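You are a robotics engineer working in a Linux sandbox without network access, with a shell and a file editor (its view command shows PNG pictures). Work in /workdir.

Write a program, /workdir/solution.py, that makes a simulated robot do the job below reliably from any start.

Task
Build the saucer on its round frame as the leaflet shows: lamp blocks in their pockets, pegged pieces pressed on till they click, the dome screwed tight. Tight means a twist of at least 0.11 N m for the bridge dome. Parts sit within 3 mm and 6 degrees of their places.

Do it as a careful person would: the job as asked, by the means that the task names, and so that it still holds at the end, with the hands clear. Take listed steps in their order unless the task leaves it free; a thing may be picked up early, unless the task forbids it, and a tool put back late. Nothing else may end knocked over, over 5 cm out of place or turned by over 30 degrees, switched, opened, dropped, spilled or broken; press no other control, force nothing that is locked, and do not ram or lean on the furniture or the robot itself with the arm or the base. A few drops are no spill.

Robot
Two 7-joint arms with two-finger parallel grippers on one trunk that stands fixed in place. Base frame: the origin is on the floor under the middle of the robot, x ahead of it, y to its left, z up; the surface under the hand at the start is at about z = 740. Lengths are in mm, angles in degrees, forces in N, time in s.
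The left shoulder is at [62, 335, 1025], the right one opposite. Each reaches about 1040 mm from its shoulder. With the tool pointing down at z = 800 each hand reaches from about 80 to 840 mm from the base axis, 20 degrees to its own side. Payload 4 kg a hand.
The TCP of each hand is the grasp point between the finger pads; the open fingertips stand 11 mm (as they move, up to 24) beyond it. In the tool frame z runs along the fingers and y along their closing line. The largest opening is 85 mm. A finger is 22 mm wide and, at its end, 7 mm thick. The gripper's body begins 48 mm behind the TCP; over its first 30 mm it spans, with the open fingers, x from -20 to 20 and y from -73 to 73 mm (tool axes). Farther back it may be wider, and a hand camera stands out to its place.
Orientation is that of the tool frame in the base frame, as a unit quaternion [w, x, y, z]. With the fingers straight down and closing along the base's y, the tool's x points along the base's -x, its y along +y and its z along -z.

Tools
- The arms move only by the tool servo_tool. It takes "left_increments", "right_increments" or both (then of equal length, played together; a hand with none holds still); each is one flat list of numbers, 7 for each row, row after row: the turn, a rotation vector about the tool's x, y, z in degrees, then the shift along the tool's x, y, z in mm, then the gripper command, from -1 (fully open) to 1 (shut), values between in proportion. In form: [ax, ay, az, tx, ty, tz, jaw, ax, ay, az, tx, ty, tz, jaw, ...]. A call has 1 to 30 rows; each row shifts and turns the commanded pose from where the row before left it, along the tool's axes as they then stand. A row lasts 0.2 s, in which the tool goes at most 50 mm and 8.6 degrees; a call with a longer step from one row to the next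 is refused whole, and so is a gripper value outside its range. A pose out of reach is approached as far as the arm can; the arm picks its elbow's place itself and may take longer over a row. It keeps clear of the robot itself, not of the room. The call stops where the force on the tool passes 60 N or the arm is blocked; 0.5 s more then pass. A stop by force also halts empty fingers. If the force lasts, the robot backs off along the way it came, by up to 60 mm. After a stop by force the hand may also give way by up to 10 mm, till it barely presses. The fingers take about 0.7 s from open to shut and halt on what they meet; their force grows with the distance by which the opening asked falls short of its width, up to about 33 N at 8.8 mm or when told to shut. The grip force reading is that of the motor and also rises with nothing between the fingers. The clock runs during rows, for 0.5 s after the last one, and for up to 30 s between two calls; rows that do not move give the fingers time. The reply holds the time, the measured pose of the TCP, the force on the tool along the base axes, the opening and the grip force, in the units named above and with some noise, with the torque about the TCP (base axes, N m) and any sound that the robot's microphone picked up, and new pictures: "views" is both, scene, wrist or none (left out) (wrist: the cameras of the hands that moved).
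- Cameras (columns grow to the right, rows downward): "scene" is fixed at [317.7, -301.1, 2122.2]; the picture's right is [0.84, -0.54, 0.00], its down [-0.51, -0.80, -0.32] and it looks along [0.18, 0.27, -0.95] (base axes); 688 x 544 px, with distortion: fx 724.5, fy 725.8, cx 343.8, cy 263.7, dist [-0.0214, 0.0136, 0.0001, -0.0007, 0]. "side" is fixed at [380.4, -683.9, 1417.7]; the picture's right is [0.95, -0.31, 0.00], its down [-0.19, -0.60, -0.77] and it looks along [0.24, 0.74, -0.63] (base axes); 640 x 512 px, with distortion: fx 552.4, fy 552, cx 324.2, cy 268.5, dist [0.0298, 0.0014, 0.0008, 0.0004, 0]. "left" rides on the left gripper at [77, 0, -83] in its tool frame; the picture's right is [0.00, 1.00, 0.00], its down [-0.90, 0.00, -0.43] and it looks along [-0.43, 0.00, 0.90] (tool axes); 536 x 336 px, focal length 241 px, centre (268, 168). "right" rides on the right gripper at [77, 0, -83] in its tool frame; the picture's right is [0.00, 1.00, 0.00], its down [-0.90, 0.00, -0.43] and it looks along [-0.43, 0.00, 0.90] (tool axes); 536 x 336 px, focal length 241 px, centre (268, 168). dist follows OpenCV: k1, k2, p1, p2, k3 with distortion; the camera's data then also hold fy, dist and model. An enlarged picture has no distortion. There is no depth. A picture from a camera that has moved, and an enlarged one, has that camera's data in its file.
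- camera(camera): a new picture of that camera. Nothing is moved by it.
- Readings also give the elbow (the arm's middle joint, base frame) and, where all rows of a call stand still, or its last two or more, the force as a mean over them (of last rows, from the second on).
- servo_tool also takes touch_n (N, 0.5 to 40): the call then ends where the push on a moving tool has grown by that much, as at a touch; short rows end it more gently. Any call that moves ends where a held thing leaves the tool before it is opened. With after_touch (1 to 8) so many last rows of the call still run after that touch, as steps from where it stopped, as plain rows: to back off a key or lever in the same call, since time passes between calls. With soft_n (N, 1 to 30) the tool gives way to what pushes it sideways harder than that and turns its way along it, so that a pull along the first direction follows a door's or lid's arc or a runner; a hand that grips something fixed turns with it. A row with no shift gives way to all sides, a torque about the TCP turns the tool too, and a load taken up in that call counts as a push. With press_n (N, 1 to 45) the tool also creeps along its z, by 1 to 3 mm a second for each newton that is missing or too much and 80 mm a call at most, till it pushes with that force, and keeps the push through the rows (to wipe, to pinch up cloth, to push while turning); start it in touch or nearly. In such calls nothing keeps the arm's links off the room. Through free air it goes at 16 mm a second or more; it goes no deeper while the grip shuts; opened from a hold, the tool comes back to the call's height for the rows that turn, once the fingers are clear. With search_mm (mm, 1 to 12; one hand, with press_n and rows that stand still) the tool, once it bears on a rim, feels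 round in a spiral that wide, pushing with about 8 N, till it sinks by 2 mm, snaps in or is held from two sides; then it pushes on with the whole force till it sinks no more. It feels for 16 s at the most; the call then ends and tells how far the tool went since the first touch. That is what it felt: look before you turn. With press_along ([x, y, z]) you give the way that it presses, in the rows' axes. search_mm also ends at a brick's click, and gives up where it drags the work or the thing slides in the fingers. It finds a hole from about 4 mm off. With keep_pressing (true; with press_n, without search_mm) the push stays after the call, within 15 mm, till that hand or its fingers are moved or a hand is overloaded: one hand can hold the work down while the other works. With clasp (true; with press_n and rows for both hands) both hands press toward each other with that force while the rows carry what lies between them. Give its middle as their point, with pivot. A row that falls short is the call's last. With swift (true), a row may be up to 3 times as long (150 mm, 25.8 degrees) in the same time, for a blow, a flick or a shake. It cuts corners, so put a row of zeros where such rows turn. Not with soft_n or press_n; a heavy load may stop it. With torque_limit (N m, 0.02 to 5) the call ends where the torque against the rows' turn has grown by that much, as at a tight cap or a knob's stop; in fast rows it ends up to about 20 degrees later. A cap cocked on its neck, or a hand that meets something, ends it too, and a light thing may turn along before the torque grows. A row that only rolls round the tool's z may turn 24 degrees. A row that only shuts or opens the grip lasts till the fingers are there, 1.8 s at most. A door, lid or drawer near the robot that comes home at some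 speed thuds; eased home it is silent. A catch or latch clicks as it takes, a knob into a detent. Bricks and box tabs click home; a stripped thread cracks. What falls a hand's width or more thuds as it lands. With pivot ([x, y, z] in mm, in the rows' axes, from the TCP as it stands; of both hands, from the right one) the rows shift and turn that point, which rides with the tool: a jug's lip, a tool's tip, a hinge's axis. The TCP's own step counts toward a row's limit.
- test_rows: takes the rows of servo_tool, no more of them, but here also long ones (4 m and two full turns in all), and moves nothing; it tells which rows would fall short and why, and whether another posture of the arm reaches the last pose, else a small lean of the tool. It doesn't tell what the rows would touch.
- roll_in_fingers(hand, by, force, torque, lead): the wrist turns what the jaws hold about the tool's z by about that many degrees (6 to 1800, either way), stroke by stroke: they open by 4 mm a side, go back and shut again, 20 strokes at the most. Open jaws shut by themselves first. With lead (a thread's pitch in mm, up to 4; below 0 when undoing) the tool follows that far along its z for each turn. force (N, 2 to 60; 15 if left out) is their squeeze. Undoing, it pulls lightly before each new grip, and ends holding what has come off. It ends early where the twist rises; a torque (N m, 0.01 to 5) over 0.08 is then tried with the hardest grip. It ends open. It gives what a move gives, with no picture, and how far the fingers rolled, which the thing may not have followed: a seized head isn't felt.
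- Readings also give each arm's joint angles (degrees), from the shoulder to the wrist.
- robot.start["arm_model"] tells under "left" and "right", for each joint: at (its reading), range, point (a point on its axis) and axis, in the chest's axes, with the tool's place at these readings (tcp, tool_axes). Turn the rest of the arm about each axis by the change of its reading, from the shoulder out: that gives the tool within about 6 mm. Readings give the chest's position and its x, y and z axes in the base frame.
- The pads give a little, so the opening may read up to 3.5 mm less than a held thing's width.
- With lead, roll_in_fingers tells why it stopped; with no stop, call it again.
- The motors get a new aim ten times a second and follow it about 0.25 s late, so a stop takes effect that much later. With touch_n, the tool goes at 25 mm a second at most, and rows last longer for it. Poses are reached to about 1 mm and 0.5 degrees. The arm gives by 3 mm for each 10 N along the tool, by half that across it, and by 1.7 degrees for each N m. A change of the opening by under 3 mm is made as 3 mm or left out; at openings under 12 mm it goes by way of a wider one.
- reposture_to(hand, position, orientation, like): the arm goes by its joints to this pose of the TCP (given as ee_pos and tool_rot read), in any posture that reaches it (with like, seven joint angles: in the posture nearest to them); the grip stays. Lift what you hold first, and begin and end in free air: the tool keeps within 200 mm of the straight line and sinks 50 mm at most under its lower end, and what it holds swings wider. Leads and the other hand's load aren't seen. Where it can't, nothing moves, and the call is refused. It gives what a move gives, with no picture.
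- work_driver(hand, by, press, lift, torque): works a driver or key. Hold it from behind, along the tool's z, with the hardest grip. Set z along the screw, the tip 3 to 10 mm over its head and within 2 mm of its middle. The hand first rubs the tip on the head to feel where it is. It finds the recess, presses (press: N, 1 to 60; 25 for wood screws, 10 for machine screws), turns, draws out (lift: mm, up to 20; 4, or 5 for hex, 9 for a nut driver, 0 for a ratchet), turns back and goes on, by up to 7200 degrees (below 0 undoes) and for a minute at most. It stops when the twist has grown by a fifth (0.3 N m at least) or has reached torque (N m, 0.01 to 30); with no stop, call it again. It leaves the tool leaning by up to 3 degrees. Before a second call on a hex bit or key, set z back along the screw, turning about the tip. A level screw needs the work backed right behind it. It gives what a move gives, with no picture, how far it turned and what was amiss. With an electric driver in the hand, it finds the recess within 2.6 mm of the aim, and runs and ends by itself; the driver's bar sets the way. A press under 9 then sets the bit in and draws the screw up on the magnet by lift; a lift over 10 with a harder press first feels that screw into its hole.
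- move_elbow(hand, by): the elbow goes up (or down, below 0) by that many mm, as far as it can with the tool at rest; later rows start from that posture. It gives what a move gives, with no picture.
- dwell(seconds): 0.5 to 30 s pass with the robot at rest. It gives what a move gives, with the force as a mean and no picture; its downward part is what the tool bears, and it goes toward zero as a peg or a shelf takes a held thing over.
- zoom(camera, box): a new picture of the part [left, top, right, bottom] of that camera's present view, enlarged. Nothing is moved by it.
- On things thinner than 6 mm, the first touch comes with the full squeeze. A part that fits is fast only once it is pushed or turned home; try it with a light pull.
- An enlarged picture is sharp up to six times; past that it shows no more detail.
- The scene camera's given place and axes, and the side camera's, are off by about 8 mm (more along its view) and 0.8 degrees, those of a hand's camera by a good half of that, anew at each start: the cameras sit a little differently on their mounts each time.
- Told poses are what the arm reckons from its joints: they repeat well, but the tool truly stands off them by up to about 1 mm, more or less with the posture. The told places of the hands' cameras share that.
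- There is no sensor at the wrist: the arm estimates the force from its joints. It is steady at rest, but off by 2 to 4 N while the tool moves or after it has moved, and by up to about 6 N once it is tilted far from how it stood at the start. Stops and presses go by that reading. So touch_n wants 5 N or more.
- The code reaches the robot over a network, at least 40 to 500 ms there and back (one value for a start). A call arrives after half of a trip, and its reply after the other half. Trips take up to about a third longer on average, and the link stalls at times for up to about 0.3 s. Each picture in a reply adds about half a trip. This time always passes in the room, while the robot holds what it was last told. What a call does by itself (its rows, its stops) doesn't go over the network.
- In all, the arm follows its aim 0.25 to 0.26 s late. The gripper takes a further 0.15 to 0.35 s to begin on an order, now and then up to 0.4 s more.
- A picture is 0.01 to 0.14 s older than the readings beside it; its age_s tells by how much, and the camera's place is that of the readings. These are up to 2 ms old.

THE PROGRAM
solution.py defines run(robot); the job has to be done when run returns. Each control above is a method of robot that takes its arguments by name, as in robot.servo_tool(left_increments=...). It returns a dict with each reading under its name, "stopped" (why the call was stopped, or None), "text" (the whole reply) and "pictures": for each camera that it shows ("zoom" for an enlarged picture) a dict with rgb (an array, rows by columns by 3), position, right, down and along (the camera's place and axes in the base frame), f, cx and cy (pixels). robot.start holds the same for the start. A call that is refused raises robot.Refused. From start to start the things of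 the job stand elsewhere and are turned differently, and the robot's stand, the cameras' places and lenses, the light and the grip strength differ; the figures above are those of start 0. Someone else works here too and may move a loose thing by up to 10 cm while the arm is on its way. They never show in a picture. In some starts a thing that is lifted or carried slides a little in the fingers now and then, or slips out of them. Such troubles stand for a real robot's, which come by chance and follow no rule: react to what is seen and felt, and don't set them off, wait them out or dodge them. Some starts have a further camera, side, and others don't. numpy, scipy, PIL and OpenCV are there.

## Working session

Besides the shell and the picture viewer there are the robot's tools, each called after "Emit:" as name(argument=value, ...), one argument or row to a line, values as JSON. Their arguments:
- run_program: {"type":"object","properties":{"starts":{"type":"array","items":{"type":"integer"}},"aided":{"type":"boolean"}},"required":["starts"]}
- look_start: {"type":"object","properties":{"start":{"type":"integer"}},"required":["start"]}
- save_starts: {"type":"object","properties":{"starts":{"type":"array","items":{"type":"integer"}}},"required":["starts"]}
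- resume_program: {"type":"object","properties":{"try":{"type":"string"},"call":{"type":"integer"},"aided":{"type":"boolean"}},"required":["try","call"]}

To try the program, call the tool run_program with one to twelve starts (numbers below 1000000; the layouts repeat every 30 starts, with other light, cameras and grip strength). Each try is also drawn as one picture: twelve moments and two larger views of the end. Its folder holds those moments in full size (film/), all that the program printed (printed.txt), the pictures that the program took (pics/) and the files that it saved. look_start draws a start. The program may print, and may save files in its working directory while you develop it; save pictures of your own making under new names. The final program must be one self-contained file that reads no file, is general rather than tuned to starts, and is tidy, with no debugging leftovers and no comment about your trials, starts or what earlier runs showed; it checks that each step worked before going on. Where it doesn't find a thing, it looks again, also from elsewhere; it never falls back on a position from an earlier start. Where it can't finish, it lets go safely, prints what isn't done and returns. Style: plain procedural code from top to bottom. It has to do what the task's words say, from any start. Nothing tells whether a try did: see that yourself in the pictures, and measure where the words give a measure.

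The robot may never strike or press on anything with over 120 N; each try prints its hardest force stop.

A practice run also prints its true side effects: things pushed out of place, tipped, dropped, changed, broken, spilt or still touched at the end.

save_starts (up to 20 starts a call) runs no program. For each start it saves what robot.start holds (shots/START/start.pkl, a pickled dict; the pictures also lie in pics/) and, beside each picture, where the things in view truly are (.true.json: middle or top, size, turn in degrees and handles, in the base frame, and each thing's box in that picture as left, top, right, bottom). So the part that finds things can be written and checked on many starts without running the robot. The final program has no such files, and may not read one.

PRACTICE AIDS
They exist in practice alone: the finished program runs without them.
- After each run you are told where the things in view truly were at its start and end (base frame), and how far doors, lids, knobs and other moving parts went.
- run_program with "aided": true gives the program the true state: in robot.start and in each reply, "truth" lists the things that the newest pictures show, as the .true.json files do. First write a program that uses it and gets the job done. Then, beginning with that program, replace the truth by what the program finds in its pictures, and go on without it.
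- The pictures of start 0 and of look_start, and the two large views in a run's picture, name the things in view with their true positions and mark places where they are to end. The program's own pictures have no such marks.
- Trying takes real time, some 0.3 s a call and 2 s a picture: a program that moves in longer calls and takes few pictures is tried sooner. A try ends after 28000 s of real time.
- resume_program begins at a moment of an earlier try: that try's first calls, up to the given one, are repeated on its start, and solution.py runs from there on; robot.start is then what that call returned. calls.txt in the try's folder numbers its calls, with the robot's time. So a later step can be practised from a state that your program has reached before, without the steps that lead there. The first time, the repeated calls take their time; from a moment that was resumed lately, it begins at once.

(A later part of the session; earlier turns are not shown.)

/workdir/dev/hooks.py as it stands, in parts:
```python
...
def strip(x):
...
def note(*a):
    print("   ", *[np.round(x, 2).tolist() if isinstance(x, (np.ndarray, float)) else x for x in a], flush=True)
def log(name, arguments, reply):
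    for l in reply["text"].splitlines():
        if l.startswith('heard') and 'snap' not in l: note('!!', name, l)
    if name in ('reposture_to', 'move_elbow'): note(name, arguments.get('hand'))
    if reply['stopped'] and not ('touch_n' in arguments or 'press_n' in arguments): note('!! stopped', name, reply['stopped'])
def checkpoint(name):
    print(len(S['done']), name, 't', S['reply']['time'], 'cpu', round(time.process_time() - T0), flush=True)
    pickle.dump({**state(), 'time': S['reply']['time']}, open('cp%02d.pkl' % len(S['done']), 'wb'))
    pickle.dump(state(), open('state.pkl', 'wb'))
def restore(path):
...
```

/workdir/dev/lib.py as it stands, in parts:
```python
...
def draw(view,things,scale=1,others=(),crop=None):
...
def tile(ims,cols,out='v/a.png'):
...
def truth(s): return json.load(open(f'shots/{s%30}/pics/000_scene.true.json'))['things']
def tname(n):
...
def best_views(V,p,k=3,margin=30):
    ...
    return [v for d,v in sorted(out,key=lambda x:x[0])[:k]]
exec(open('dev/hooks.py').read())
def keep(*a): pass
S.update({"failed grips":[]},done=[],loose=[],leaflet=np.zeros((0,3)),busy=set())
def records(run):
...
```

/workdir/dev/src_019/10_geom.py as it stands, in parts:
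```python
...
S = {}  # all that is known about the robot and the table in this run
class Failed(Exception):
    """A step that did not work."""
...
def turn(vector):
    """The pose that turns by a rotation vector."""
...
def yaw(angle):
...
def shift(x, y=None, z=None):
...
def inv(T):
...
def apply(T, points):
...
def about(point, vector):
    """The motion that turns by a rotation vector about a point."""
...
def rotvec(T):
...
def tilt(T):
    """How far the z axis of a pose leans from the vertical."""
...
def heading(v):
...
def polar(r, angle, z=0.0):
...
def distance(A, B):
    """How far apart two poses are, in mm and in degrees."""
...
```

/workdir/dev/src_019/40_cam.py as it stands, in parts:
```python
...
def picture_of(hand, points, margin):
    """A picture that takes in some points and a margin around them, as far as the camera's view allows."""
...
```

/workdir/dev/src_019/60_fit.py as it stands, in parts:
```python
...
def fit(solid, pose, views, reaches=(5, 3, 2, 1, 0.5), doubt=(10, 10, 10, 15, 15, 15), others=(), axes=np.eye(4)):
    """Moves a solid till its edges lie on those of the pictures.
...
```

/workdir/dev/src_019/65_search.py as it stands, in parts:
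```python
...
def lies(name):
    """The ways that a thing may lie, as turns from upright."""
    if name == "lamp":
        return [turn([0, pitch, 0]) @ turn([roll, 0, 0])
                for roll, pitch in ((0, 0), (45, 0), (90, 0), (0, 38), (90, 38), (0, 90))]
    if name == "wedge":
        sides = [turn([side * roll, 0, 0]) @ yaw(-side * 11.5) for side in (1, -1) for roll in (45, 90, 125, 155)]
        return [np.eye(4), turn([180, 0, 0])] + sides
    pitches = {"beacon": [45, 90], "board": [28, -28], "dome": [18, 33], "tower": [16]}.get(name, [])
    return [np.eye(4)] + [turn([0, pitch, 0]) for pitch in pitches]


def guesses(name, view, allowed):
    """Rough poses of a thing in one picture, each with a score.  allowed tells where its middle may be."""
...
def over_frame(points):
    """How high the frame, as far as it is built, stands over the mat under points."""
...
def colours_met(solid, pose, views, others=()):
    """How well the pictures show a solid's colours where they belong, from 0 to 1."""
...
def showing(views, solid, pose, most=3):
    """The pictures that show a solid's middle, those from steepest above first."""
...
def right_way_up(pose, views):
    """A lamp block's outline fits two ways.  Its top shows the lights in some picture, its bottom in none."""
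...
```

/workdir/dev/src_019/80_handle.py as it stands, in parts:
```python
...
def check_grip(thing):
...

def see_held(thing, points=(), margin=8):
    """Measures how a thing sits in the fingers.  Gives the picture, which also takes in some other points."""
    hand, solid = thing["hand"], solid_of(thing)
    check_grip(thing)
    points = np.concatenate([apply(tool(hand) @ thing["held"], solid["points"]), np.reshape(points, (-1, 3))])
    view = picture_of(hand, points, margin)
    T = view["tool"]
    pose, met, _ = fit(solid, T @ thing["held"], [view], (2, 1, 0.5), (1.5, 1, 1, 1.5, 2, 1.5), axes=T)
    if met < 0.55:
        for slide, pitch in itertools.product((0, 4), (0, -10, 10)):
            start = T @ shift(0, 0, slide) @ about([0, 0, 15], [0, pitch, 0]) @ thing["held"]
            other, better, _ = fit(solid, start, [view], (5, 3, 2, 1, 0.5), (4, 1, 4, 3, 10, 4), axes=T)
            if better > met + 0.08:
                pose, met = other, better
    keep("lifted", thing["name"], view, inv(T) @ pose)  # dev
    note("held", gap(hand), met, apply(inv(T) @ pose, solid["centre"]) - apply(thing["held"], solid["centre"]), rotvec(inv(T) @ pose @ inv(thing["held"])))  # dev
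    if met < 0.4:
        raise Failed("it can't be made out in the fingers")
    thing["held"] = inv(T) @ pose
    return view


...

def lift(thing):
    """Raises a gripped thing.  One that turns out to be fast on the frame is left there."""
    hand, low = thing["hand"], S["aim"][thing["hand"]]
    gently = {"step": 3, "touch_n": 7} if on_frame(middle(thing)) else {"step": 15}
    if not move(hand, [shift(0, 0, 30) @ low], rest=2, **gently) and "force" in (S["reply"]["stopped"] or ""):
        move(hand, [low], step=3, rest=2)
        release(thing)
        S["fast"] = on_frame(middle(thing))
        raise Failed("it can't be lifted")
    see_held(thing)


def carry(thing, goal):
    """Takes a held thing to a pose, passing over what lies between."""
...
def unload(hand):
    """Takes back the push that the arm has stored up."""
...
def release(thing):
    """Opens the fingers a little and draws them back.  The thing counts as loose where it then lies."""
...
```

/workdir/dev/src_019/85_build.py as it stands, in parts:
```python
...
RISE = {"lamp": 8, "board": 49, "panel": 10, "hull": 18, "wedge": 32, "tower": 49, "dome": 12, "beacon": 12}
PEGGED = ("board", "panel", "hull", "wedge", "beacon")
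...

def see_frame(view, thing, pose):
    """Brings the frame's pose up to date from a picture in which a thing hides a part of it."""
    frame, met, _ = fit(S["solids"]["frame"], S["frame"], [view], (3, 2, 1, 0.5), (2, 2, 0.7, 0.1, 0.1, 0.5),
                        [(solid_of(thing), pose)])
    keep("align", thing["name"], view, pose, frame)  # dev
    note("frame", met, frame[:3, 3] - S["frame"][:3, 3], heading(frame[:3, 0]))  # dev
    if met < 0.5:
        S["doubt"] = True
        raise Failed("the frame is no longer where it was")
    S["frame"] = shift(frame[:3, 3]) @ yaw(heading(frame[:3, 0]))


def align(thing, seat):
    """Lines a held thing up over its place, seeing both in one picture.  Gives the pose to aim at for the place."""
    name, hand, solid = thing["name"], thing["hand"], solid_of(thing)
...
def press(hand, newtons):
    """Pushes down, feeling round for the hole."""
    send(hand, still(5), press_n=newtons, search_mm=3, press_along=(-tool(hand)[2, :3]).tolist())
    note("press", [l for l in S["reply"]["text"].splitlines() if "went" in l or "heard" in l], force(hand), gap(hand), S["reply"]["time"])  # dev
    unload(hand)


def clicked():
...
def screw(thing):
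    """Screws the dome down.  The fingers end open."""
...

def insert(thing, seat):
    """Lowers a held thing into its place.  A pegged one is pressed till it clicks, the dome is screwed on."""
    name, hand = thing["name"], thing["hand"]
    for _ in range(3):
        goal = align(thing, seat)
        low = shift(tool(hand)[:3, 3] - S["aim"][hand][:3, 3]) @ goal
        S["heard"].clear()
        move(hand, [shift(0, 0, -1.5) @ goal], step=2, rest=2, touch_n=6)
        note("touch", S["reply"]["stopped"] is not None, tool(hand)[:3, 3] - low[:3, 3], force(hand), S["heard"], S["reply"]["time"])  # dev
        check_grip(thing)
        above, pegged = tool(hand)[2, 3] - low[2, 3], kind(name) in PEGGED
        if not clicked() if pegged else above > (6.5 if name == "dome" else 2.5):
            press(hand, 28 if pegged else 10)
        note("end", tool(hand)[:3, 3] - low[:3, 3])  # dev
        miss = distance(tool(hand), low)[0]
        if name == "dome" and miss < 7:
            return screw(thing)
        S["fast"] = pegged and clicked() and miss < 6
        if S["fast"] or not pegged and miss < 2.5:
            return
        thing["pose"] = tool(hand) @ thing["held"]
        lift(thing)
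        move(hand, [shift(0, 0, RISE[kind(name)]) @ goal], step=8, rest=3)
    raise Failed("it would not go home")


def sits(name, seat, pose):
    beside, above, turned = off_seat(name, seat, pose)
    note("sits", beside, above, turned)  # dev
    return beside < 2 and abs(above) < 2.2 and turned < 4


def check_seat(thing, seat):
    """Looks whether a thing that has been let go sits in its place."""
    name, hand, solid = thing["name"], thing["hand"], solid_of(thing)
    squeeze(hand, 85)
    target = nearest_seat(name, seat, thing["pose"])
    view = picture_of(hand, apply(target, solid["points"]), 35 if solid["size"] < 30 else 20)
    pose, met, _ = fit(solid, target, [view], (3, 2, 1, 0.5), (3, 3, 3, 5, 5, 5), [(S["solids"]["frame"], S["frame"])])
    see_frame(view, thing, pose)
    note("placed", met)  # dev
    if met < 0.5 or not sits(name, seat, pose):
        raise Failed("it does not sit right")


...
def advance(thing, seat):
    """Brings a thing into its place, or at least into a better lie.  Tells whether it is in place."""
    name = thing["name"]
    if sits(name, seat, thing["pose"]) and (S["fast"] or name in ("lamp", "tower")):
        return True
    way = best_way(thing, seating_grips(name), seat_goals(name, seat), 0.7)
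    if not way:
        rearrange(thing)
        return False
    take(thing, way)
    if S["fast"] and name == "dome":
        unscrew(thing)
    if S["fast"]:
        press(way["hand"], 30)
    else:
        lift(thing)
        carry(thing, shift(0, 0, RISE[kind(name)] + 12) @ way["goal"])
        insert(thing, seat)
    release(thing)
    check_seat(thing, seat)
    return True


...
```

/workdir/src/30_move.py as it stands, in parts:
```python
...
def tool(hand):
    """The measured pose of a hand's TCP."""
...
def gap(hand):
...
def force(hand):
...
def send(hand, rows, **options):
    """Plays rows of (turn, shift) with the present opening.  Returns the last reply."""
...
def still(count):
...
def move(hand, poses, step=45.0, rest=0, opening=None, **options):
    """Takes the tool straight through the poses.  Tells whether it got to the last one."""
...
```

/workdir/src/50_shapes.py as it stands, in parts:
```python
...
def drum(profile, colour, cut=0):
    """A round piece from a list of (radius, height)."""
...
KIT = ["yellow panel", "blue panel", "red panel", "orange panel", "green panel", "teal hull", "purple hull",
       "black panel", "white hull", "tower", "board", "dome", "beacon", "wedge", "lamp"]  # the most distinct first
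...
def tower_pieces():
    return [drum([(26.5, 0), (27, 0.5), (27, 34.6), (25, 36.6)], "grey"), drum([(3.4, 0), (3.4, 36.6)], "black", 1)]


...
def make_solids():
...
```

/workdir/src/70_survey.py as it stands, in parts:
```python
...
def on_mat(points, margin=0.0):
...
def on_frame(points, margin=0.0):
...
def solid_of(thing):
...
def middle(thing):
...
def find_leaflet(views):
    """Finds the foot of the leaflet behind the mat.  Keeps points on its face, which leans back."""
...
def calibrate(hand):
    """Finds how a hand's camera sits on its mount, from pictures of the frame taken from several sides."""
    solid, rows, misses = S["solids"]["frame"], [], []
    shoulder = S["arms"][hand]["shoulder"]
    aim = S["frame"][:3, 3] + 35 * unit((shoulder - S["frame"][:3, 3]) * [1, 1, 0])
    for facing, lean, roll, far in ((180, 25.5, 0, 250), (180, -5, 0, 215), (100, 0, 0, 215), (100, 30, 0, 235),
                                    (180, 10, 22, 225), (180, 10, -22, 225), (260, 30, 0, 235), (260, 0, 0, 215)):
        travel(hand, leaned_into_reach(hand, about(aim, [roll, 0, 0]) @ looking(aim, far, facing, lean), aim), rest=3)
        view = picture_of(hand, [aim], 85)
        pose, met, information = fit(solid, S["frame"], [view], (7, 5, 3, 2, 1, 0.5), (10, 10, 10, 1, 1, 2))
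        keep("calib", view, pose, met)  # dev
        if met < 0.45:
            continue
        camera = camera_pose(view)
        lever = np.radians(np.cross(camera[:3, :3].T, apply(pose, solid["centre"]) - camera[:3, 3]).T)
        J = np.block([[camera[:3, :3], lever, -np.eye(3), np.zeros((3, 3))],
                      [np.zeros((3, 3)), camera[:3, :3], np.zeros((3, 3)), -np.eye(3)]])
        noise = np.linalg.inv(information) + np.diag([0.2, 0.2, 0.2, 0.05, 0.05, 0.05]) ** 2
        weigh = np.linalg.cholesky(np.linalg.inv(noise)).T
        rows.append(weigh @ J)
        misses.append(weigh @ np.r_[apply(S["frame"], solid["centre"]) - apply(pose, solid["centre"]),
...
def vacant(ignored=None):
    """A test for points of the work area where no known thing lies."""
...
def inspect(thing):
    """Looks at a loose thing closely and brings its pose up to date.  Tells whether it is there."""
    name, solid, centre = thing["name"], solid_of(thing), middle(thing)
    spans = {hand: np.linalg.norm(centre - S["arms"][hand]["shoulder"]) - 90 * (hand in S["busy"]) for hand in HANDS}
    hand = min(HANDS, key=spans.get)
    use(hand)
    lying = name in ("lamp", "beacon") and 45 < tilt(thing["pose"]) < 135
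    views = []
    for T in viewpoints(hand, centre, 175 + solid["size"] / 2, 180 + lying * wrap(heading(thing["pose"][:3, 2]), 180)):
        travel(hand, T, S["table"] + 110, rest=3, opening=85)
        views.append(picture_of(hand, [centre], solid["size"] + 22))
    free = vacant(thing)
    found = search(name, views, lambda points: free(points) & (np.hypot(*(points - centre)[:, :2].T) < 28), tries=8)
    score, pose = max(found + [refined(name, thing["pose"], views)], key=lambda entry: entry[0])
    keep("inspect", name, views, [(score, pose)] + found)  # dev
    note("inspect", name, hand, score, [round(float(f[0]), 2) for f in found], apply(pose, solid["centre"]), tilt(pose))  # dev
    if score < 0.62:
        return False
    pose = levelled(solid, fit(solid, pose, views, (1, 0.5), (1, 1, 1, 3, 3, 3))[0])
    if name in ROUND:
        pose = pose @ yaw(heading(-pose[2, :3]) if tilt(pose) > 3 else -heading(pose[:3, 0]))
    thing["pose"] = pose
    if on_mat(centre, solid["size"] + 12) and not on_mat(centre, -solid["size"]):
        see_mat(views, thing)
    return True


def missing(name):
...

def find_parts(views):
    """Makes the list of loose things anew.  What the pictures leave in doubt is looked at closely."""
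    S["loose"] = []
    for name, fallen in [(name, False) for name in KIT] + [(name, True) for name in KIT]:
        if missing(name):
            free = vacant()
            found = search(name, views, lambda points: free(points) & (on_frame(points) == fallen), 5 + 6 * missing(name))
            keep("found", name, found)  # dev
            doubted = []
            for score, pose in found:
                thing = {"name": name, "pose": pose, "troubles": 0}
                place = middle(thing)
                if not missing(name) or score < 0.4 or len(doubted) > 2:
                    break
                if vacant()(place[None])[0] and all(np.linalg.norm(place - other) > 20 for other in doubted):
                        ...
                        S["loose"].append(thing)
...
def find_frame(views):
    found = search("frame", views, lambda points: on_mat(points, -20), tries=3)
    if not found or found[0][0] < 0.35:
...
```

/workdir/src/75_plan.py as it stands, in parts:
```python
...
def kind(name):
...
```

View /workdir/v/a.png

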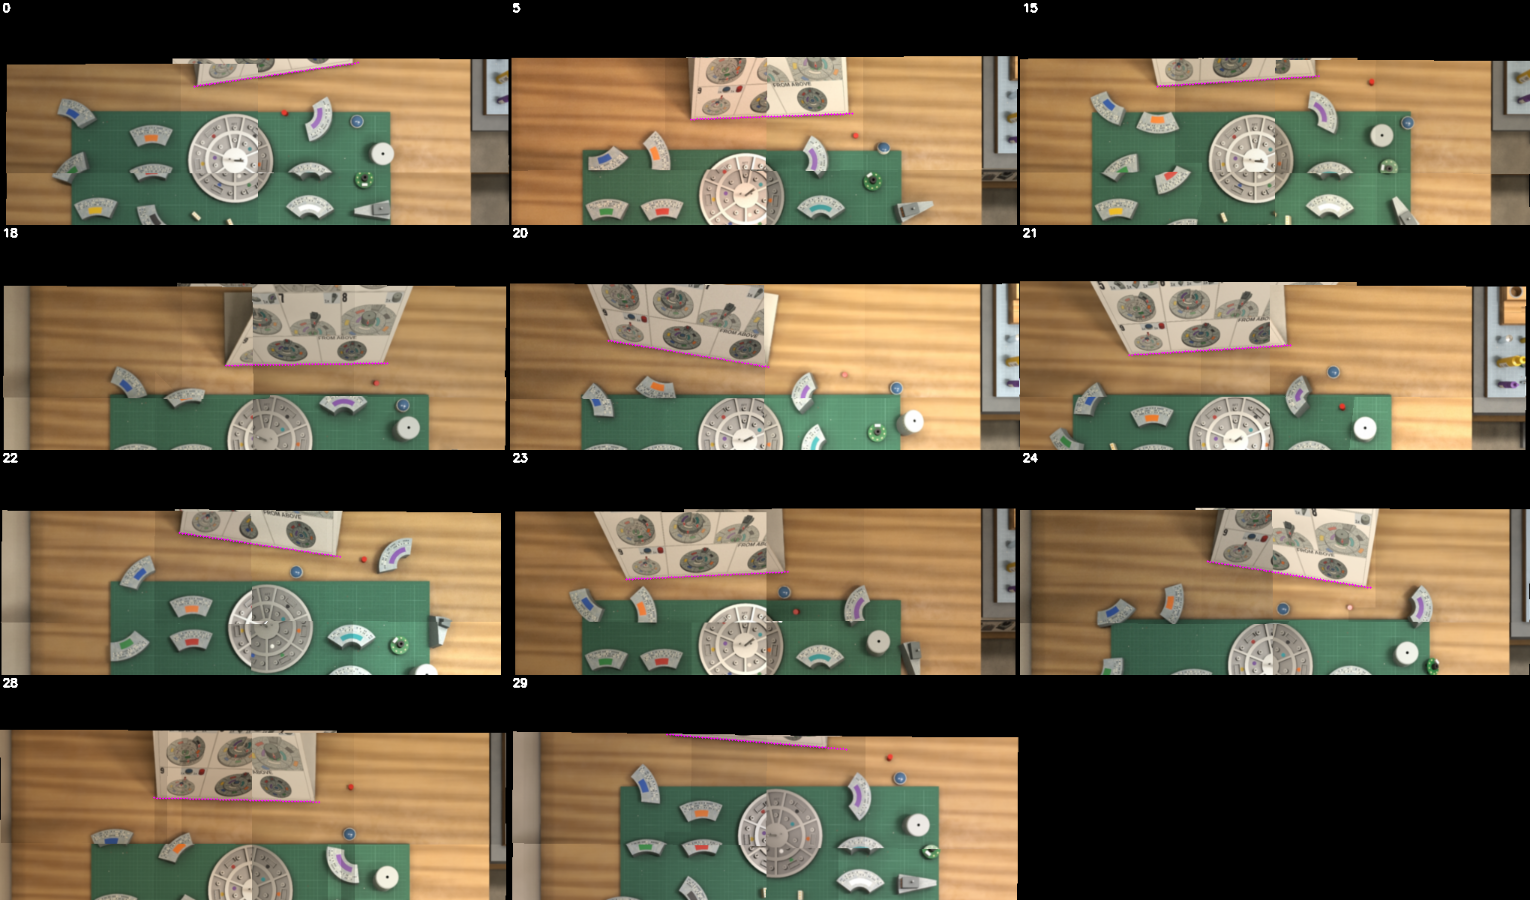

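```bash
cd /workdir && cat >> src/60_fit.py <<'E'


def best_fit(solid, starts, views, *arguments, **options):
    """Fits from the first start.  Unless that is very good, a clearly better fit from another start replaces it."""
    first = fit(solid, starts[0], views, *arguments, **options)
    others = [fit(solid, start, views, *arguments, **options) for start in starts[1:] if first[1] < 0.85]
    return max([first] + [other for other in others if other[1] > first[1] + 0.08], key=lambda result: result[1])
E
cd dev && cat > t6.py <<'E'
exec(open('/workdir/dev/lib.py').read())
make_solids()
def slid(name, held):
    solid=S['solids'][name]
    radius=np.hypot(*solid['centre'][:2])
    along=[held@yaw(np.degrees(mm/radius)) if kind(name) in ('panel','hull') else shift(mm,0,0)@held for mm in (0,-4,4,-8,8)]
    return [shift(0,0,down)@about([0,0,15],[0,pitch,0])@pose for pose in along for down,pitch in ((0,0),(4,0),(2,-8),(2,8))]
for s in sys.argv[1:]:
    R=records(f'019_start{s}')
    for r in R:
        if r[0]!='lifted': continue
        S['mount']=r[-1]['mount']; name,view,held=r[1:4]; sol=S['solids'][name]; T=view['tool']
        t=time.time()
        m0=fit(sol,T@held,[view],(1,.5),(1.5,1,1,1.5,2,1.5),axes=T)[1]
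        pose,met,_=best_fit(sol,[T@h for h in slid(name,held)],[view],(2.5,1.5,1,.5),(2,1,2,2,4,2),axes=T)
        d=apply(inv(T)@pose,sol['centre'])-apply(held,sol['centre']); rv=rotvec(inv(T)@pose@inv(held))
        if np.linalg.norm(d)>.7 or np.linalg.norm(rv)>2: print(s,r[-1]['done'],name,round(m0,2),round(met,2),d.round(1),rv.round(1),round(time.time()-t,1))
E
(python3 t6.py 21 5 18 0 > /tmp/a.txt &  python3 t6.py 22 29 20 24 > /tmp/b.txt; wait); cat /tmp/a.txt /tmp/b.txt; grep -h "^    held" ../runs/019*/printed.txt | python3 -c "
import sys,re,numpy as np
for l in sys.stdin:
    v=[float(x) for x in re.findall(r'-?[\d.]+',l)]
    if np.linalg.norm(v[2:5])>1.8 or np.linalg.norm(v[5:8])>4: print(l.strip())
" | head -50
```

```text
21 14 white hull 0.74 0.9 [-3.  -0.2 -0.2] [ 0.2 -0.2  4. ] 0.3
21 14 white hull 0.77 0.92 [-3.4 -0.1 -0.1] [ 0.1 -0.2  4.4] 0.4
21 14 white hull 0.76 0.91 [-3.8 -0.2 -0.4] [0.2 0.  5.3] 0.4
21 14 white hull 0.78 0.92 [-4.4 -0.1 -0.1] [ 0.2 -0.1  5.8] 0.4
21 14 white hull 0.78 0.92 [-4.4 -0.1 -0.1] [ 0.3 -0.1  5.8] 0.4
21 14 white hull 0.72 0.91 [-4.2 -0.2 -0.2] [ 0.5 -0.1  5.6] 0.4
21 14 white hull 0.73 0.91 [-4.2 -0.2 -0. ] [ 0.3 -0.2  5.5] 0.4
5 16 wedge 0.68 0.73 [ 1.6 -0.2 -0.3] [-0.5 -4.1 -0.1] 0.5
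5 16 wedge 0.68 0.74 [ 0.7 -0.1  0.2] [ 0.  -3.1  0.2] 0.4
5 16 wedge 0.7 0.73 [ 0.2 -0.1  0.4] [ 0.7 -2.3  0. ] 0.4
5 18 dome 0.66 0.81 [-0.5  0.1  1.4] [-0.6 -8.2 -0. ] 0.2
5 19 beacon 0.69 0.81 [-0.6  0.   0.9] [-0.   7.1  0. ] 0.1
0 3 lamp 0.67 0.91 [ 0.1  0.  -0.1] [ 0.  -2.4  0. ] 0.0
0 16 wedge 0.84 0.84 [ 0.6  0.  -0.4] [-0.1  1.4  0.1] 0.4
0 18 dome 0.71 0.76 [ 0.2  0.1 -0.7] [-0.2 -1.  -0. ] 0.2
22 14 white hull 0.68 0.91 [ 1.5 -0.2 -0.3] [ 1.5  4.1 -0. ] 0.4
29 2 lamp 0.75 0.78 [-0.4 -0.   0.6] [-0.  -0.8  0. ] 0.2
29 10 black panel 0.74 0.85 [-1.7 -0.2  3.3] [ 0.3 -2.4 -0.6] 0.3
29 10 black panel 0.7 0.86 [-1.5 -0.5  2.4] [-0.  -1.5 -1.1] 0.0
24 5 lamp 0.77 0.96 [-2.3 -0.   2.9] [-0.1  4.9  0.1] 0.2
24 5 lamp 0.82 0.95 [-1.8 -0.2  2.7] [-0.   1.2  0. ] 0.2
held 45.6 0.91 [1.17, -0.22, -1.4] [2.44, 8.65, -0.11]
held 45.5 0.89 [2.3, -0.36, -1.39] [3.35, 10.32, -0.18]
held 46.2 0.48 [-2.31, -0.47, 1.86] [-0.65, -8.1, 0.75]
held 46.2 0.72 [-0.36, -0.41, -4.37] [-3.48, -11.18, 0.65]
held 45.6 0.9 [-1.51, 0.32, -1.89] [-3.66, -12.42, -0.23]
held 46.9 0.83 [-0.98, 0.24, -1.72] [-3.73, -10.5, -0.34]
held 8.7 0.54 [-0.31, -0.16, 1.13] [-0.05, 9.56, -0.23]
held 51.9 0.75 [-0.22, 0.43, 4.15] [-2.42, -0.37, 0.02]
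held 25.8 0.59 [2.01, -0.44, 0.21] [1.69, 0.71, -0.03]
```

```bash
cd /workdir && cat > dev/mets.py <<'E'
import sys,glob,re,collections,numpy as np
stat=collections.defaultdict(list)
for pat in sys.argv[1:]:
  for f in sorted(glob.glob(f'/workdir/runs/{pat}*/printed.txt')+glob.glob(f'/workdir/runs/{pat}*/notes.txt')):
    name=None
    for l in open(f):
        m=re.match(r'\d+ (.*) t \d',l)
        if m: name=m.group(1).split()[-1]
        w=l.split()
        if not w or not name: continue
        if w[0]=='pregrasp': stat['pregrasp',name].append(float(w[5]))
        if w[0]=='placed': stat['placed',name].append(float(w[1]))
        if w[0]=='held': stat['held',name].append(float(w[2]))
        if w[0]=='frame' and len(w)==6 and abs(float(w[2].strip('[,')))<50: stat['frame',name].append(float(w[1]))
for k in sorted(stat): v=np.sort(stat[k]); print(*k,len(v),v[:6].tolist(),np.median(v))
E
python3 dev/mets.py 018 019
```

```text
frame beacon 30 [0.75, 0.78, 0.78, 0.79, 0.79, 0.79] 0.83
frame board 40 [0.81, 0.82, 0.84, 0.85, 0.85, 0.85] 0.88
frame dome 30 [0.79, 0.8, 0.81, 0.81, 0.82, 0.82] 0.85
frame hull 151 [0.77, 0.77, 0.77, 0.77, 0.78, 0.78] 0.86
frame lamp 269 [0.74, 0.76, 0.76, 0.76, 0.76, 0.77] 0.87
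frame panel 222 [0.78, 0.78, 0.78, 0.78, 0.79, 0.79] 0.86
frame tower 31 [0.85, 0.86, 0.86, 0.86, 0.86, 0.87] 0.88
frame wedge 33 [0.74, 0.74, 0.77, 0.78, 0.81, 0.82] 0.86
held beacon 36 [0.68, 0.68, 0.69, 0.7, 0.71, 0.71] 0.8
held board 40 [0.67, 0.67, 0.68, 0.69, 0.69, 0.71] 0.76
held dome 38 [0.62, 0.65, 0.66, 0.66, 0.68, 0.68] 0.795
held hull 158 [0.4, 0.42, 0.42, 0.43, 0.43, 0.45] 0.88
held lamp 373 [0.39, 0.4, 0.4, 0.4, 0.41, 0.41] 0.7
held panel 227 [0.58, 0.61, 0.61, 0.65, 0.66, 0.69] 0.91
held tower 32 [0.69, 0.71, 0.73, 0.74, 0.74, 0.75] 0.835
held wedge 42 [0.59, 0.6, 0.61, 0.67, 0.7, 0.7] 0.78
placed beacon 10 [0.66, 0.88, 0.92, 0.93, 0.93, 0.94] 0.935
placed board 13 [0.81, 0.83, 0.84, 0.85, 0.85, 0.86] 0.86
placed dome 10 [0.81, 0.83, 0.85, 0.85, 0.87, 0.88] 0.875
placed hull 47 [0.3, 0.3, 0.31, 0.31, 0.31, 0.32] 0.92
placed lamp 88 [0.93, 0.94, 0.94, 0.94, 0.94, 0.94] 0.97
placed panel 72 [0.85, 0.85, 0.86, 0.87, 0.87, 0.88] 0.94
placed tower 10 [0.69, 0.72, 0.73, 0.75, 0.76, 0.76] 0.76
placed wedge 10 [0.79, 0.81, 0.82, 0.82, 0.85, 0.85] 0.85
pregrasp beacon 13 [0.81, 0.82, 0.86, 0.87, 0.88, 0.89] 0.89
pregrasp board 13 [0.82, 0.85, 0.86, 0.88, 0.88, 0.89] 0.89
pregrasp dome 14 [0.72, 0.73, 0.77, 0.77, 0.78, 0.81] 0.84
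pregrasp hull 58 [0.86, 0.87, 0.87, 0.87, 0.87, 0.87] 0.93
pregrasp lamp 142 [0.22, 0.54, 0.58, 0.65, 0.67, 0.68] 0.94
pregrasp panel 76 [0.2, 0.87, 0.87, 0.87, 0.89, 0.9] 0.96
pregrasp tower 11 [0.82, 0.82, 0.84, 0.84, 0.84, 0.84] 0.84
pregrasp wedge 14 [0.71, 0.77, 0.8, 0.81, 0.82, 0.83] 0.84
```

```bash
cd /workdir && cat > dev/ed.py <<'E'
import os; os.chdir('/workdir')
def sub(f,a,b):
    s=open(f).read(); assert s.count(a)==1,(f,s.count(a),a); open(f,'w').write(s.replace(a,b))
def func(f,name,new):
    import re
    s=open(f).read(); a=s.index('def %s('%name); m=re.search(r'\n\n\n(?=\S)',s[a:]); b=a+m.start()+1 if m else len(s)
    open(f,'w').write(s[:a]+new.strip('\n')+'\n'+s[b:]) if new.strip() else open(f,'w').write(s[:a]+s[b+2:])
E
python3 - <<'E'
exec(open('/workdir/dev/ed.py').read())
f='src/80_handle.py'
func(f,'see_held','''
def slid(name, pose, axis):
    """A pose, and others to which a thing may have slid from there: an arc along itself, the rest along an axis."""
    radius = np.hypot(*S["solids"][name]["centre"][:2])
    arc = kind(name) in ("panel", "hull")
    return [pose @ yaw(np.degrees(mm / radius)) if arc else shift(mm * axis) @ pose for mm in (0, -4, 4, -8, 8)]


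def see_held(thing, points=(), margin=8):
    """Measures how a thing sits in the fingers.  Gives the picture, which also takes in some other points."""
    hand, solid = thing["hand"], solid_of(thing)
    check_grip(thing)
    points = np.concatenate([apply(tool(hand) @ thing["held"], solid["points"]), np.reshape(points, (-1, 3))])
    view = picture_of(hand, points, margin)
    T = view["tool"]
    starts = [T @ shift(0, 0, down) @ about([0, 0, 15], [0, pitch, 0]) @ held
              for held in slid(thing["name"], thing["held"], np.eye(3)[0])
              for down, pitch in ((0, 0), (4, 0), (2, -8), (2, 8))]
    pose, met, _ = best_fit(solid, starts, [view], (2.5, 1.5, 1, 0.5), (2, 1, 2, 2, 4, 2), axes=T)
    keep("lifted", thing["name"], view, inv(T) @ pose)  # dev
    note("held", gap(hand), met, apply(inv(T) @ pose, solid["centre"]) - apply(thing["held"], solid["centre"]), rotvec(inv(T) @ pose @ inv(thing["held"])))  # dev
    if met < (0.3 if thing["name"] == "lamp" else 0.5):
        raise Failed("it can't be made out in the fingers")
    thing["held"] = inv(T) @ pose
    return view
''')
sub(f,'if met < 0.45:\n        raise Failed("it is no longer','if met < 0.5:\n        raise Failed("it is no longer')
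func(f,'lift','''
def frame_follows(thing, rise):
    """Whether the frame has come up with a thing that has been raised."""
    hand, solid = thing["hand"], S["solids"]["frame"]
    pose = tool(hand) @ thing["held"]
    view = picture_of(hand, apply(pose, solid_of(thing)["points"]), 40)
    starts = [shift(0, 0, share * rise) @ S["frame"] for share in (0, 0.4, 0.8)]
    frame = best_fit(solid, starts, [view], (4, 3, 2, 1), (3, 3, 6, 3, 3, 1), [(solid_of(thing), pose)])[0]
    note("follows", apply(frame @ inv(S["frame"]), middle(thing)) - middle(thing))  # dev
    return apply(frame @ inv(S["frame"]), middle(thing))[2] - middle(thing)[2] > 0.3 * rise


def lift(thing):
    """Raises a gripped thing, and tells whether it came.  One that is fast on the frame is taken down again."""
    hand, low = thing["hand"], S["aim"][thing["hand"]]
    if on_frame(middle(thing)):
        move(hand, [shift(0, 0, 12) @ low], step=3, rest=3)
        if frame_follows(thing, 12):
            move(hand, [low], step=3, rest=2)
            return False
    move(hand, [shift(0, 0, 30) @ low], step=15, rest=2)
    see_held(thing)
    return True
''')
sub(f,'''    lift(thing)
    if len(ways) > 1:''','''    if not lift(thing):
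        release(thing)
        raise Failed("it is stuck")
    if len(ways) > 1:''')
f='src/85_build.py'
func(f,'see_frame','''
def see_frame(view, thing, pose):
    """Brings the frame's pose up to date from a picture in which a thing hides a part of it."""
    solid, hiding = S["solids"]["frame"], [(solid_of(thing), pose)]
    frame, met, _ = fit(solid, S["frame"], [view], (3, 2, 1, 0.5), (2, 2, 0.7, 0.1, 0.1, 0.5), hiding)
    if met < 0.7:
        frame, met, _ = best_fit(solid, around(frame, 6), [view], (5, 3, 2, 1, 0.5), (5, 5, 0.7, 0.1, 0.1, 3), hiding)
    keep("align", thing["name"], view, pose, frame)  # dev
    note("frame", met, frame[:3, 3] - S["frame"][:3, 3], heading(frame[:3, 0]))  # dev
    if met < 0.6:
        S["doubt"] = True
        raise Failed("the frame is no longer where it was")
    S["frame"] = shift(frame[:3, 3]) @ yaw(heading(frame[:3, 0]))
''')
sub(f,'search_mm=3','search_mm=2')
func(f,'insert','''
def insert(thing, seat):
    """Lowers a held thing into its place.  A pegged one is pressed till it clicks, the dome is screwed on."""
    name, hand = thing["name"], thing["hand"]
    for _ in range(3):
        goal = align(thing, seat)
        low = shift(tool(hand)[:3, 3] - S["aim"][hand][:3, 3]) @ goal
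        S["heard"].clear()
        move(hand, [shift(0, 0, -1.5) @ goal], step=2, rest=2, touch_n=6)
        note("touch", S["reply"]["stopped"] is not None, tool(hand)[:3, 3] - low[:3, 3], force(hand), S["heard"], S["reply"]["time"])  # dev
        check_grip(thing)
        above, pegged = tool(hand)[2, 3] - low[2, 3], kind(name) in PEGGED
        if not clicked() if pegged else above > (6.5 if name == "dome" else 2.5):
            press(hand, 28 if pegged else 10)
        note("end", tool(hand)[:3, 3] - low[:3, 3])  # dev
        miss = distance(tool(hand), low)[0]
        if name == "dome" and miss < 7:
            return screw(thing)
        S["fast"] = pegged and clicked()
        if S["fast"] or not pegged and miss < 2.5:
            return
        thing["pose"] = tool(hand) @ thing["held"]
        if not lift(thing):
            return drive_home(thing)
        move(hand, [shift(0, 0, RISE[kind(name)]) @ goal], step=8, rest=3)
    raise Failed("it would not go home")


def drive_home(thing):
    """Finishes a gripped thing that already holds on the frame."""
    if thing["name"] == "dome":
        return screw(thing)
    send(thing["hand"], still(12), press_n=30, press_along=(-tool(thing["hand"])[2, :3]).tolist())
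    unload(thing["hand"])
    S["fast"] = True
''')
sub(f,'''    pose, met, _ = fit(solid, target, [view], (3, 2, 1, 0.5), (3, 3, 3, 5, 5, 5), [(S["solids"]["frame"], S["frame"])])
''','''    starts = slid(name, target, target[:3, 0]) + [thing["pose"], shift(0, 0, 5) @ target]
    pose, met, _ = best_fit(solid, starts, [view], (3, 2, 1, 0.5), (3, 3, 3, 5, 5, 5), [(S["solids"]["frame"], S["frame"])])
''')
sub(f,'if met < 0.5 or not sits','if met < 0.6 or not sits')
sub(f,'''    if S["fast"]:
        press(way["hand"], 30)
    else:
        lift(thing)
        carry(thing, shift(0, 0, RISE[kind(name)] + 12) @ way["goal"])
        insert(thing, seat)
''','''    if lift(thing):
        S["fast"] = False
        carry(thing, shift(0, 0, RISE[kind(name)] + 12) @ way["goal"])
        insert(thing, seat)
    else:
        drive_home(thing)
''')
sub('src/60_fit.py','''def best_fit(''','''def around(pose, mm):
    """A pose, and others in a ring about it."""
    return [pose] + [shift(polar(mm, angle)) @ pose for angle in range(0, 360, 45)]


def best_fit(''')
f='src/70_survey.py'
sub(f,'''        pose, met, information = fit(solid, S["frame"], [view], (7, 5, 3, 2, 1, 0.5), (10, 10, 10, 1, 1, 2))
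''','''        pose, met, information = best_fit(solid, around(S["frame"], 9), [view], (7, 5, 3, 2, 1, 0.5), (10, 10, 10, 1, 1, 2))
''')
sub(f,'if met < 0.45:\n            continue','if met < 0.55:\n            continue')
func(f,'find_parts','''
def find_kind(name, views, fallen, doubted):
    """Adds the things of one name to the loose ones, from the table or from the frame.

    What the pictures leave in doubt is looked at closely.  The places where that showed nothing are added to a list.
    """
    free = vacant()
    found = search(name, views, lambda points: free(points) & (on_frame(points) == fallen), 6 + 4 * missing(name), 4)
    keep("found", name, found)  # dev
    most = len(doubted) + 2
    for score, pose in found:
        thing = {"name": name, "pose": pose, "troubles": 0}
        place = middle(thing)
        if not missing(name) or score < 0.4 or len(doubted) == most:
            break
        if vacant()(place[None])[0] and all(np.linalg.norm(place - other) > 20 for other in doubted):
            if (score > 0.7 and name != "lamp" and not fallen) or inspect(thing):
                S["loose"].append(thing)
                note("found", name, score, middle(thing), tilt(thing["pose"]))  # dev
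            else:
                doubted.append(place)


def find_parts(views):
    """Makes the list of loose things anew."""
    S["loose"], doubted = [], {name: [] for name in KIT}
    for fallen in (False, False, True):
        for name in KIT:
            if missing(name):
                find_kind(name, views, fallen, doubted[name])
''')
sub(f,'< 28), tries=8)','< 28), 8, 8)')
sub(f,'on_mat(points, -20), tries=3)','on_mat(points, -20), 3, 3)')
f='src/65_search.py'
func(f,'refined','''
def sunk(solid, pose):
    """The share of a solid that would lie inside the frame."""
    points = apply(pose, solid["points"])
    heights = over_frame(points)
    return np.mean((heights > 0) & (points[:, 2] < S["frame"][2, 3] + heights - 2))


def refined(name, pose, views, reaches=(6, 4, 3, 2, 1)):
    """How well the pictures agree with a rough pose once it is fitted to them, and that pose."""
    solid = S["solids"][name]
    views = showing(views, solid, pose)
    others = [(S["solids"]["frame"], S["frame"])] if name != "frame" and on_frame(apply(pose, solid["centre"]), 30) else []
    scale = np.clip(solid["size"] / 30, 0.6, 1)
    pose, met, _ = fit(solid, pose, views, [scale * reach for reach in reaches], (5, 5, 4, 12, 12, 12), others)
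    if name == "lamp" and views:
        pose, met, _ = fit(solid, right_way_up(pose, views), views, [0.5], others=others)
    return (2 * met + colours_met(solid, pose, views, others)) / 3 - (sunk(solid, pose) if others else 0), pose
''')
func(f,'search','''
def search(name, views, allowed, tries, alike):
    """The poses at which the pictures may show a thing, the best first, each with its agreement.

    So many guesses are tried in all, and so many at one place.
    """
    solid, places, found = S["solids"][name], [], []
    for score, pose in sorted((g for view in views for g in guesses(name, view, allowed)), key=lambda guess: -guess[0]):
        place = apply(pose, solid["centre"])
        near = sum(np.hypot(*(place - other)[:2]) < 0.8 * solid["size"] for other in places)
        if score > 0.45 and len(places) < tries and near < alike:
            places.append(place)
            found.append(refined(name, pose, views))
    found = [(score, pose) for score, pose in found if allowed(apply(pose, [solid["centre"]]))[0]]
    return sorted(found, key=lambda entry: -entry[0])
''')
sub(f,'''    pitches = {"beacon": [45, 90], "board": [28, -28], "dome": [18, 33], "tower": [16]}.get(name, [])
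''','''    if name == "board":
        return [np.eye(4)] + [turn(polar(lean, axis)) for lean in (28, 48) for axis in range(0, 360, 90)]
    pitches = {"beacon": [45, 90], "dome": [18, 33], "tower": [16]}.get(name, [])
''')
sub('src/50_shapes.py','''    return [drum([(26.5, 0), (27, 0.5), (27, 34.6), (25, 36.6)], "grey"), drum([(3.4, 0), (3.4, 36.6)], "black", 1)]
''','''    return [drum([(26.5, 0), (27, 0.5), (27, 34.6), (25, 36.6)], "grey"), drum([(24.5, 0), (24.5, 22)], "grey", -1),
            drum([(3.4, 0), (3.4, 36.6)], "black", 1)]
''')
sub('dev/hooks.py','''    print("   ", *[np.round(x, 2).tolist() if isinstance(x, (np.ndarray, float)) else x for x in a], flush=True)
''','''    print("   ", *[np.round(x, 2).tolist() if isinstance(x, (np.ndarray, float)) else x for x in a], flush=True, quiet=True)
import builtins
def print(*a, quiet=False, **k):
    if not quiet or 'NOTES' in globals(): builtins.print(*a, **k)
    if 'NOTES' not in globals():
        with open('notes.txt', 'a') as f: builtins.print(*a, file=f)
''')
sub('dev/hooks.py',"round(time.process_time() - T0), flush=True)","round(time.process_time() - T0), flush=True, quiet=True)")
sub('dev/hooks.py',"    if name in ('reposture_to', 'move_elbow'): note(name, arguments.get('hand'))\n","""    if name in ('reposture_to',): note(name, arguments.get('hand'))
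    if 'left_elbow' in reply:
        with open('elbows.txt', 'a') as f: builtins.print(reply['time'], name, reply['left_elbow'], reply['right_elbow'], reply['left_joint angles'], reply['right_joint angles'], file=f)
""")
sub('dev/lib.py',"exec(open('dev/hooks.py').read())","NOTES=1\nexec(open('dev/hooks.py').read())")
E
sed -i 's/printed.txt/notes.txt/g' dev/sum.sh
cd dev && cat > t7.py <<'E'
exec(open('/workdir/dev/lib.py').read())
# offline find_parts on recorded surveys; inspect replaced by a plain threshold
def inspect(thing):
    sc=refined(thing['name'],thing['pose'],V)[0]; INS.append((thing['name'],round(sc,2),middle(thing).round().tolist())); return sc>.55
note=lambda *a: None
for run in sys.argv[1:]:
    restore(f'runs/{run}/cp00.pkl'); old=S['loose']; INS=[]
    V=records(run)[0][1]; t=time.time()
    find_parts(V)
    print(run,len(old),len(S['loose']),round(time.time()-t),[i for i in INS if i[0]!='lamp' or i[1]<.7],[n for n in KIT if missing(n)])
    for th in S['loose']:
        d=min([np.linalg.norm(middle(th)-middle(o)) for o in old if o['name']==th['name']]+[999])
        if d>6: print('   new',th['name'],middle(th).round(),round(tilt(th['pose'])))
E
(python3 t7.py 019_start{18,24,0,5,15} > /tmp/a.txt 2>&1 &  python3 t7.py 019_start{20,21,23,28,29} > /tmp/b.txt 2>&1; wait); cat /tmp/a.txt /tmp/b.txt
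```

```text
019_start18 20 20 117 [('wedge', np.float64(0.47), [447.0, -490.0, 760.0]), ('wedge', np.float64(0.44), [271.0, 98.0, 769.0]), ('lamp', np.float64(0.66), [320.0, -125.0, 747.0]), ('lamp', np.float64(0.41), [352.0, 57.0, 761.0]), ('lamp', np.float64(0.57), [283.0, 527.0, 744.0]), ('wedge', np.float64(0.57), [591.0, -54.0, 777.0])] []
   new tower [ 544. -389.  778.] 0
   new lamp [283. 527. 744.] 76
   new wedge [591. -54. 777.] 1
019_start24 19 19 96 [('lamp', np.float64(0.63), [355.0, -11.0, 756.0])] ['board']
019_start0 20 20 65 [('lamp', np.float64(0.66), [481.0, -8.0, 754.0])] []
   new lamp [470. 435. 754.] 93
019_start5 20 20 61 [('lamp', np.float64(0.69), [390.0, -44.0, 756.0]), ('lamp', np.float64(0.66), [411.0, 128.0, 754.0]), ('lamp', np.float64(0.68), [365.0, 2.0, 743.0]), ('lamp', np.float64(0.67), [334.0, 616.0, 750.0])] []
   new lamp [334. 616. 750.] 81
019_start15 20 20 18 [('lamp', np.float64(0.66), [524.0, -3.0, 754.0])] []
   new lamp [ 476. -212.  758.] 92
019_start20 20 20 68 [('wedge', np.float64(0.59), [404.0, -393.0, 757.0])] []
   new wedge [ 404. -393.  757.] 173
019_start21 20 20 63 [] []
019_start23 20 20 77 [] []
   new lamp [864. 412. 744.] 84
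019_start28 20 20 62 [] []
019_start29 20 20 60 [('lamp', np.float64(0.68), [467.0, -153.0, 750.0])] []
```

```bash
cd /workdir/dev && export OMP_NUM_THREADS=1 OPENBLAS_NUM_THREADS=1 && cat > t7.py <<'E'
exec(open('/workdir/dev/lib.py').read())
# offline find_parts on recorded surveys; inspect replaced by an oracle
def inspect(thing):
    sc=refined(thing['name'],thing['pose'],V)[0]
    ok=any(np.linalg.norm(middle(thing)[:2]-p[:2])<20 for n,p in KNOWN if n==thing['name'])
    if not ok or sc<.6: INS.append((thing['name'],ok,float(round(sc,2)),middle(thing).round().tolist()))
    return ok
note=lambda *a: None
EXTRA={18:[('lamp',(319,-70,752)),('wedge',(447,-490,760))],24:[('board',(517,-415,754))],22:[('purple hull',(811,-366,754)),('beacon',(805,-290,746))]}
for run in sys.argv[1:]:
    restore(f'runs/{run}/cp00.pkl'); old=S['loose']; INS=[]; s=int(run.split('start')[1])
    KNOWN=[(t['name'],middle(t)) for t in old if not on_frame(middle(t))]+[(n,np.array(p)) for n,p in EXTRA.get(s,[])]+[(tname(t['name']),np.array(t['centre'])) for t in truth(s)]
    V=records(run)[0][1]; t=time.process_time()
    find_leaflet(V); find_parts(V)
    print(run,len(old),len(S['loose']),round(time.process_time()-t),INS,[n for n in KIT if missing(n)])
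    for th in S['loose']:
        d=min([np.linalg.norm(middle(th)[:2]-p[:2]) for n,p in KNOWN if n==th['name']]+[999])
        if d>8: print('   new',th['name'],middle(th).round(),round(tilt(th['pose'])))
E
(python3 t7.py 019_start{18,24,0,5,15} > /tmp/a.txt 2>&1 &  python3 t7.py 019_start{20,21,22,23,28,29} > /tmp/b.txt 2>&1; wait); cat /tmp/a.txt /tmp/b.txt
```

```text
019_start18 20 19 25 [('lamp', False, 0.4, [811.0, 151.0, 744.0]), ('lamp', True, 0.41, [352.0, 57.0, 761.0]), ('wedge', False, 0.57, [591.0, -54.0, 777.0]), ('wedge', False, 0.54, [588.0, -18.0, 779.0])] ['wedge']
   new lamp [352.  57. 761.] 93
019_start24 19 19 20 [] ['board']
019_start0 20 20 16 [] []
019_start5 20 20 16 [('lamp', False, 0.67, [334.0, 616.0, 750.0])] []
019_start15 20 20 17 [] []
019_start20 20 19 25 [('wedge', False, 0.59, [404.0, -393.0, 757.0]), ('wedge', False, 0.43, [786.0, -43.0, 758.0]), ('wedge', False, 0.41, [801.0, -55.0, 768.0]), ('wedge', False, 0.57, [581.0, 77.0, 781.0]), ('wedge', False, 0.57, [582.0, 28.0, 772.0])] ['wedge']
019_start21 20 20 15 [] []
019_start22 18 20 16 [] []
019_start23 20 20 19 [('lamp', False, 0.81, [864.0, 412.0, 744.0]), ('lamp', False, 0.76, [841.0, 400.0, 744.0])] []
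019_start28 20 20 15 [] []
019_start29 20 20 15 [] []
```

```bash
cd /workdir/dev && export OMP_NUM_THREADS=1 OPENBLAS_NUM_THREADS=1 && cat > t8.py <<'E'
exec(open('/workdir/dev/lib.py').read())
ims=[]
for s,name,at in ((18,'lamp',(319,-70,752)),(18,'wedge',(447,-490,760)),(20,'wedge',(404,-393,757)),(24,'board',(517,-415,754)),(23,'lamp',(864,412,744))):
    restore(f'runs/019_start{s}/cp00.pkl'); V=records(f'019_start{s}')[0][1]; sol=S['solids'][name]
    print(s,name,[(middle(t).round(),round(tilt(t['pose']))) for t in S['loose'] if t['name']==name and name!='lamp'])
    rough=sorted((g for v in V for g in guesses(name,v,lambda p: np.hypot(*(p-at)[:,:2].T)<40)),key=lambda g:-g[0])[:14]
    res=[refined(name,g[1],V) for g in rough]
    print([(float(round(g[0],2)),round(tilt(g[1])),float(round(r[0],2))) for g,r in zip(rough,res)])
    best=max(res,key=lambda r:r[0])[1]
    for v in (best_views(V,np.array(at,float),2,3)*2)[:2]: ims.append(draw(v,[(sol,best)],3,crop=(400,300)))
tile(ims,4)
E
python3 t8.py
```

```text
18 lamp []
[(1.39, 0, 0.53), (1.39, 90, 0.35), (1.38, 90, 0.39), (1.31, 45, 0.55), (1.31, 90, 0.45), (1.21, 90, 0.39), (1.2, 90, 0.28), (1.2, 90, 0.33), (1.2, 90, 0.36), (1.19, 38, 0.76), (1.19, 90, 0.39), (1.19, 90, 0.33), (1.18, 90, 0.34), (1.18, 90, 0.58)]
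18 wedge [(array([ 440., -512.,  758.]), 127)]
[(1.04, 180, 0.51), (1.0, 155, 0.39), (0.95, 155, 0.5), (0.93, 125, 0.35), (0.91, 0, 0.41), (0.84, 155, 0.44), (0.83, 125, 0.41), (0.81, 45, 0.36), (0.81, 90, 0.31), (0.81, 0, 0.34), (0.8, 90, 0.35), (0.78, 90, 0.36), (0.77, 180, 0.35), (0.77, 45, 0.48)]
20 wedge [(array([ 404., -415.,  758.]), 127)]
[(1.3, 155, 0.53), (1.21, 155, 0.49), (1.15, 180, 0.58), (1.15, 0, 0.5), (1.14, 155, 0.43), (1.12, 90, 0.36), (1.08, 45, 0.59), (1.03, 125, 0.53), (1.02, 125, 0.65), (1.02, 125, 0.26), (0.97, 90, 0.4), (0.96, 125, 0.4), (0.94, 155, 0.38), (0.94, 90, 0.38)]
24 board []
[(0.56, 48, 0.4), (0.55, 28, 0.41), (0.53, 48, 0.39), (0.51, 28, 0.4), (0.5, 0, 0.41), (0.5, 48, 0.36), (0.49, 28, 0.44), (0.48, 48, 0.39), (0.47, 0, 0.38), (0.45, 28, 0.41), (0.45, 28, 0.44), (0.42, 48, 0.35), (0.42, 48, 0.33), (0.41, 28, 0.35)]
23 lamp []
[(1.57, 90, 0.75), (1.57, 90, 0.78), (1.56, 90, 0.81), (1.56, 90, 0.8), (1.55, 90, 0.81), (1.54, 90, 0.79), (1.52, 90, 0.76), (1.51, 90, 0.8), (1.51, 90, 0.78), (1.5, 90, 0.79), (1.5, 90, 0.77), (1.5, 90, 0.72), (1.49, 90, 0.78), (1.48, 90, 0.75)]
```

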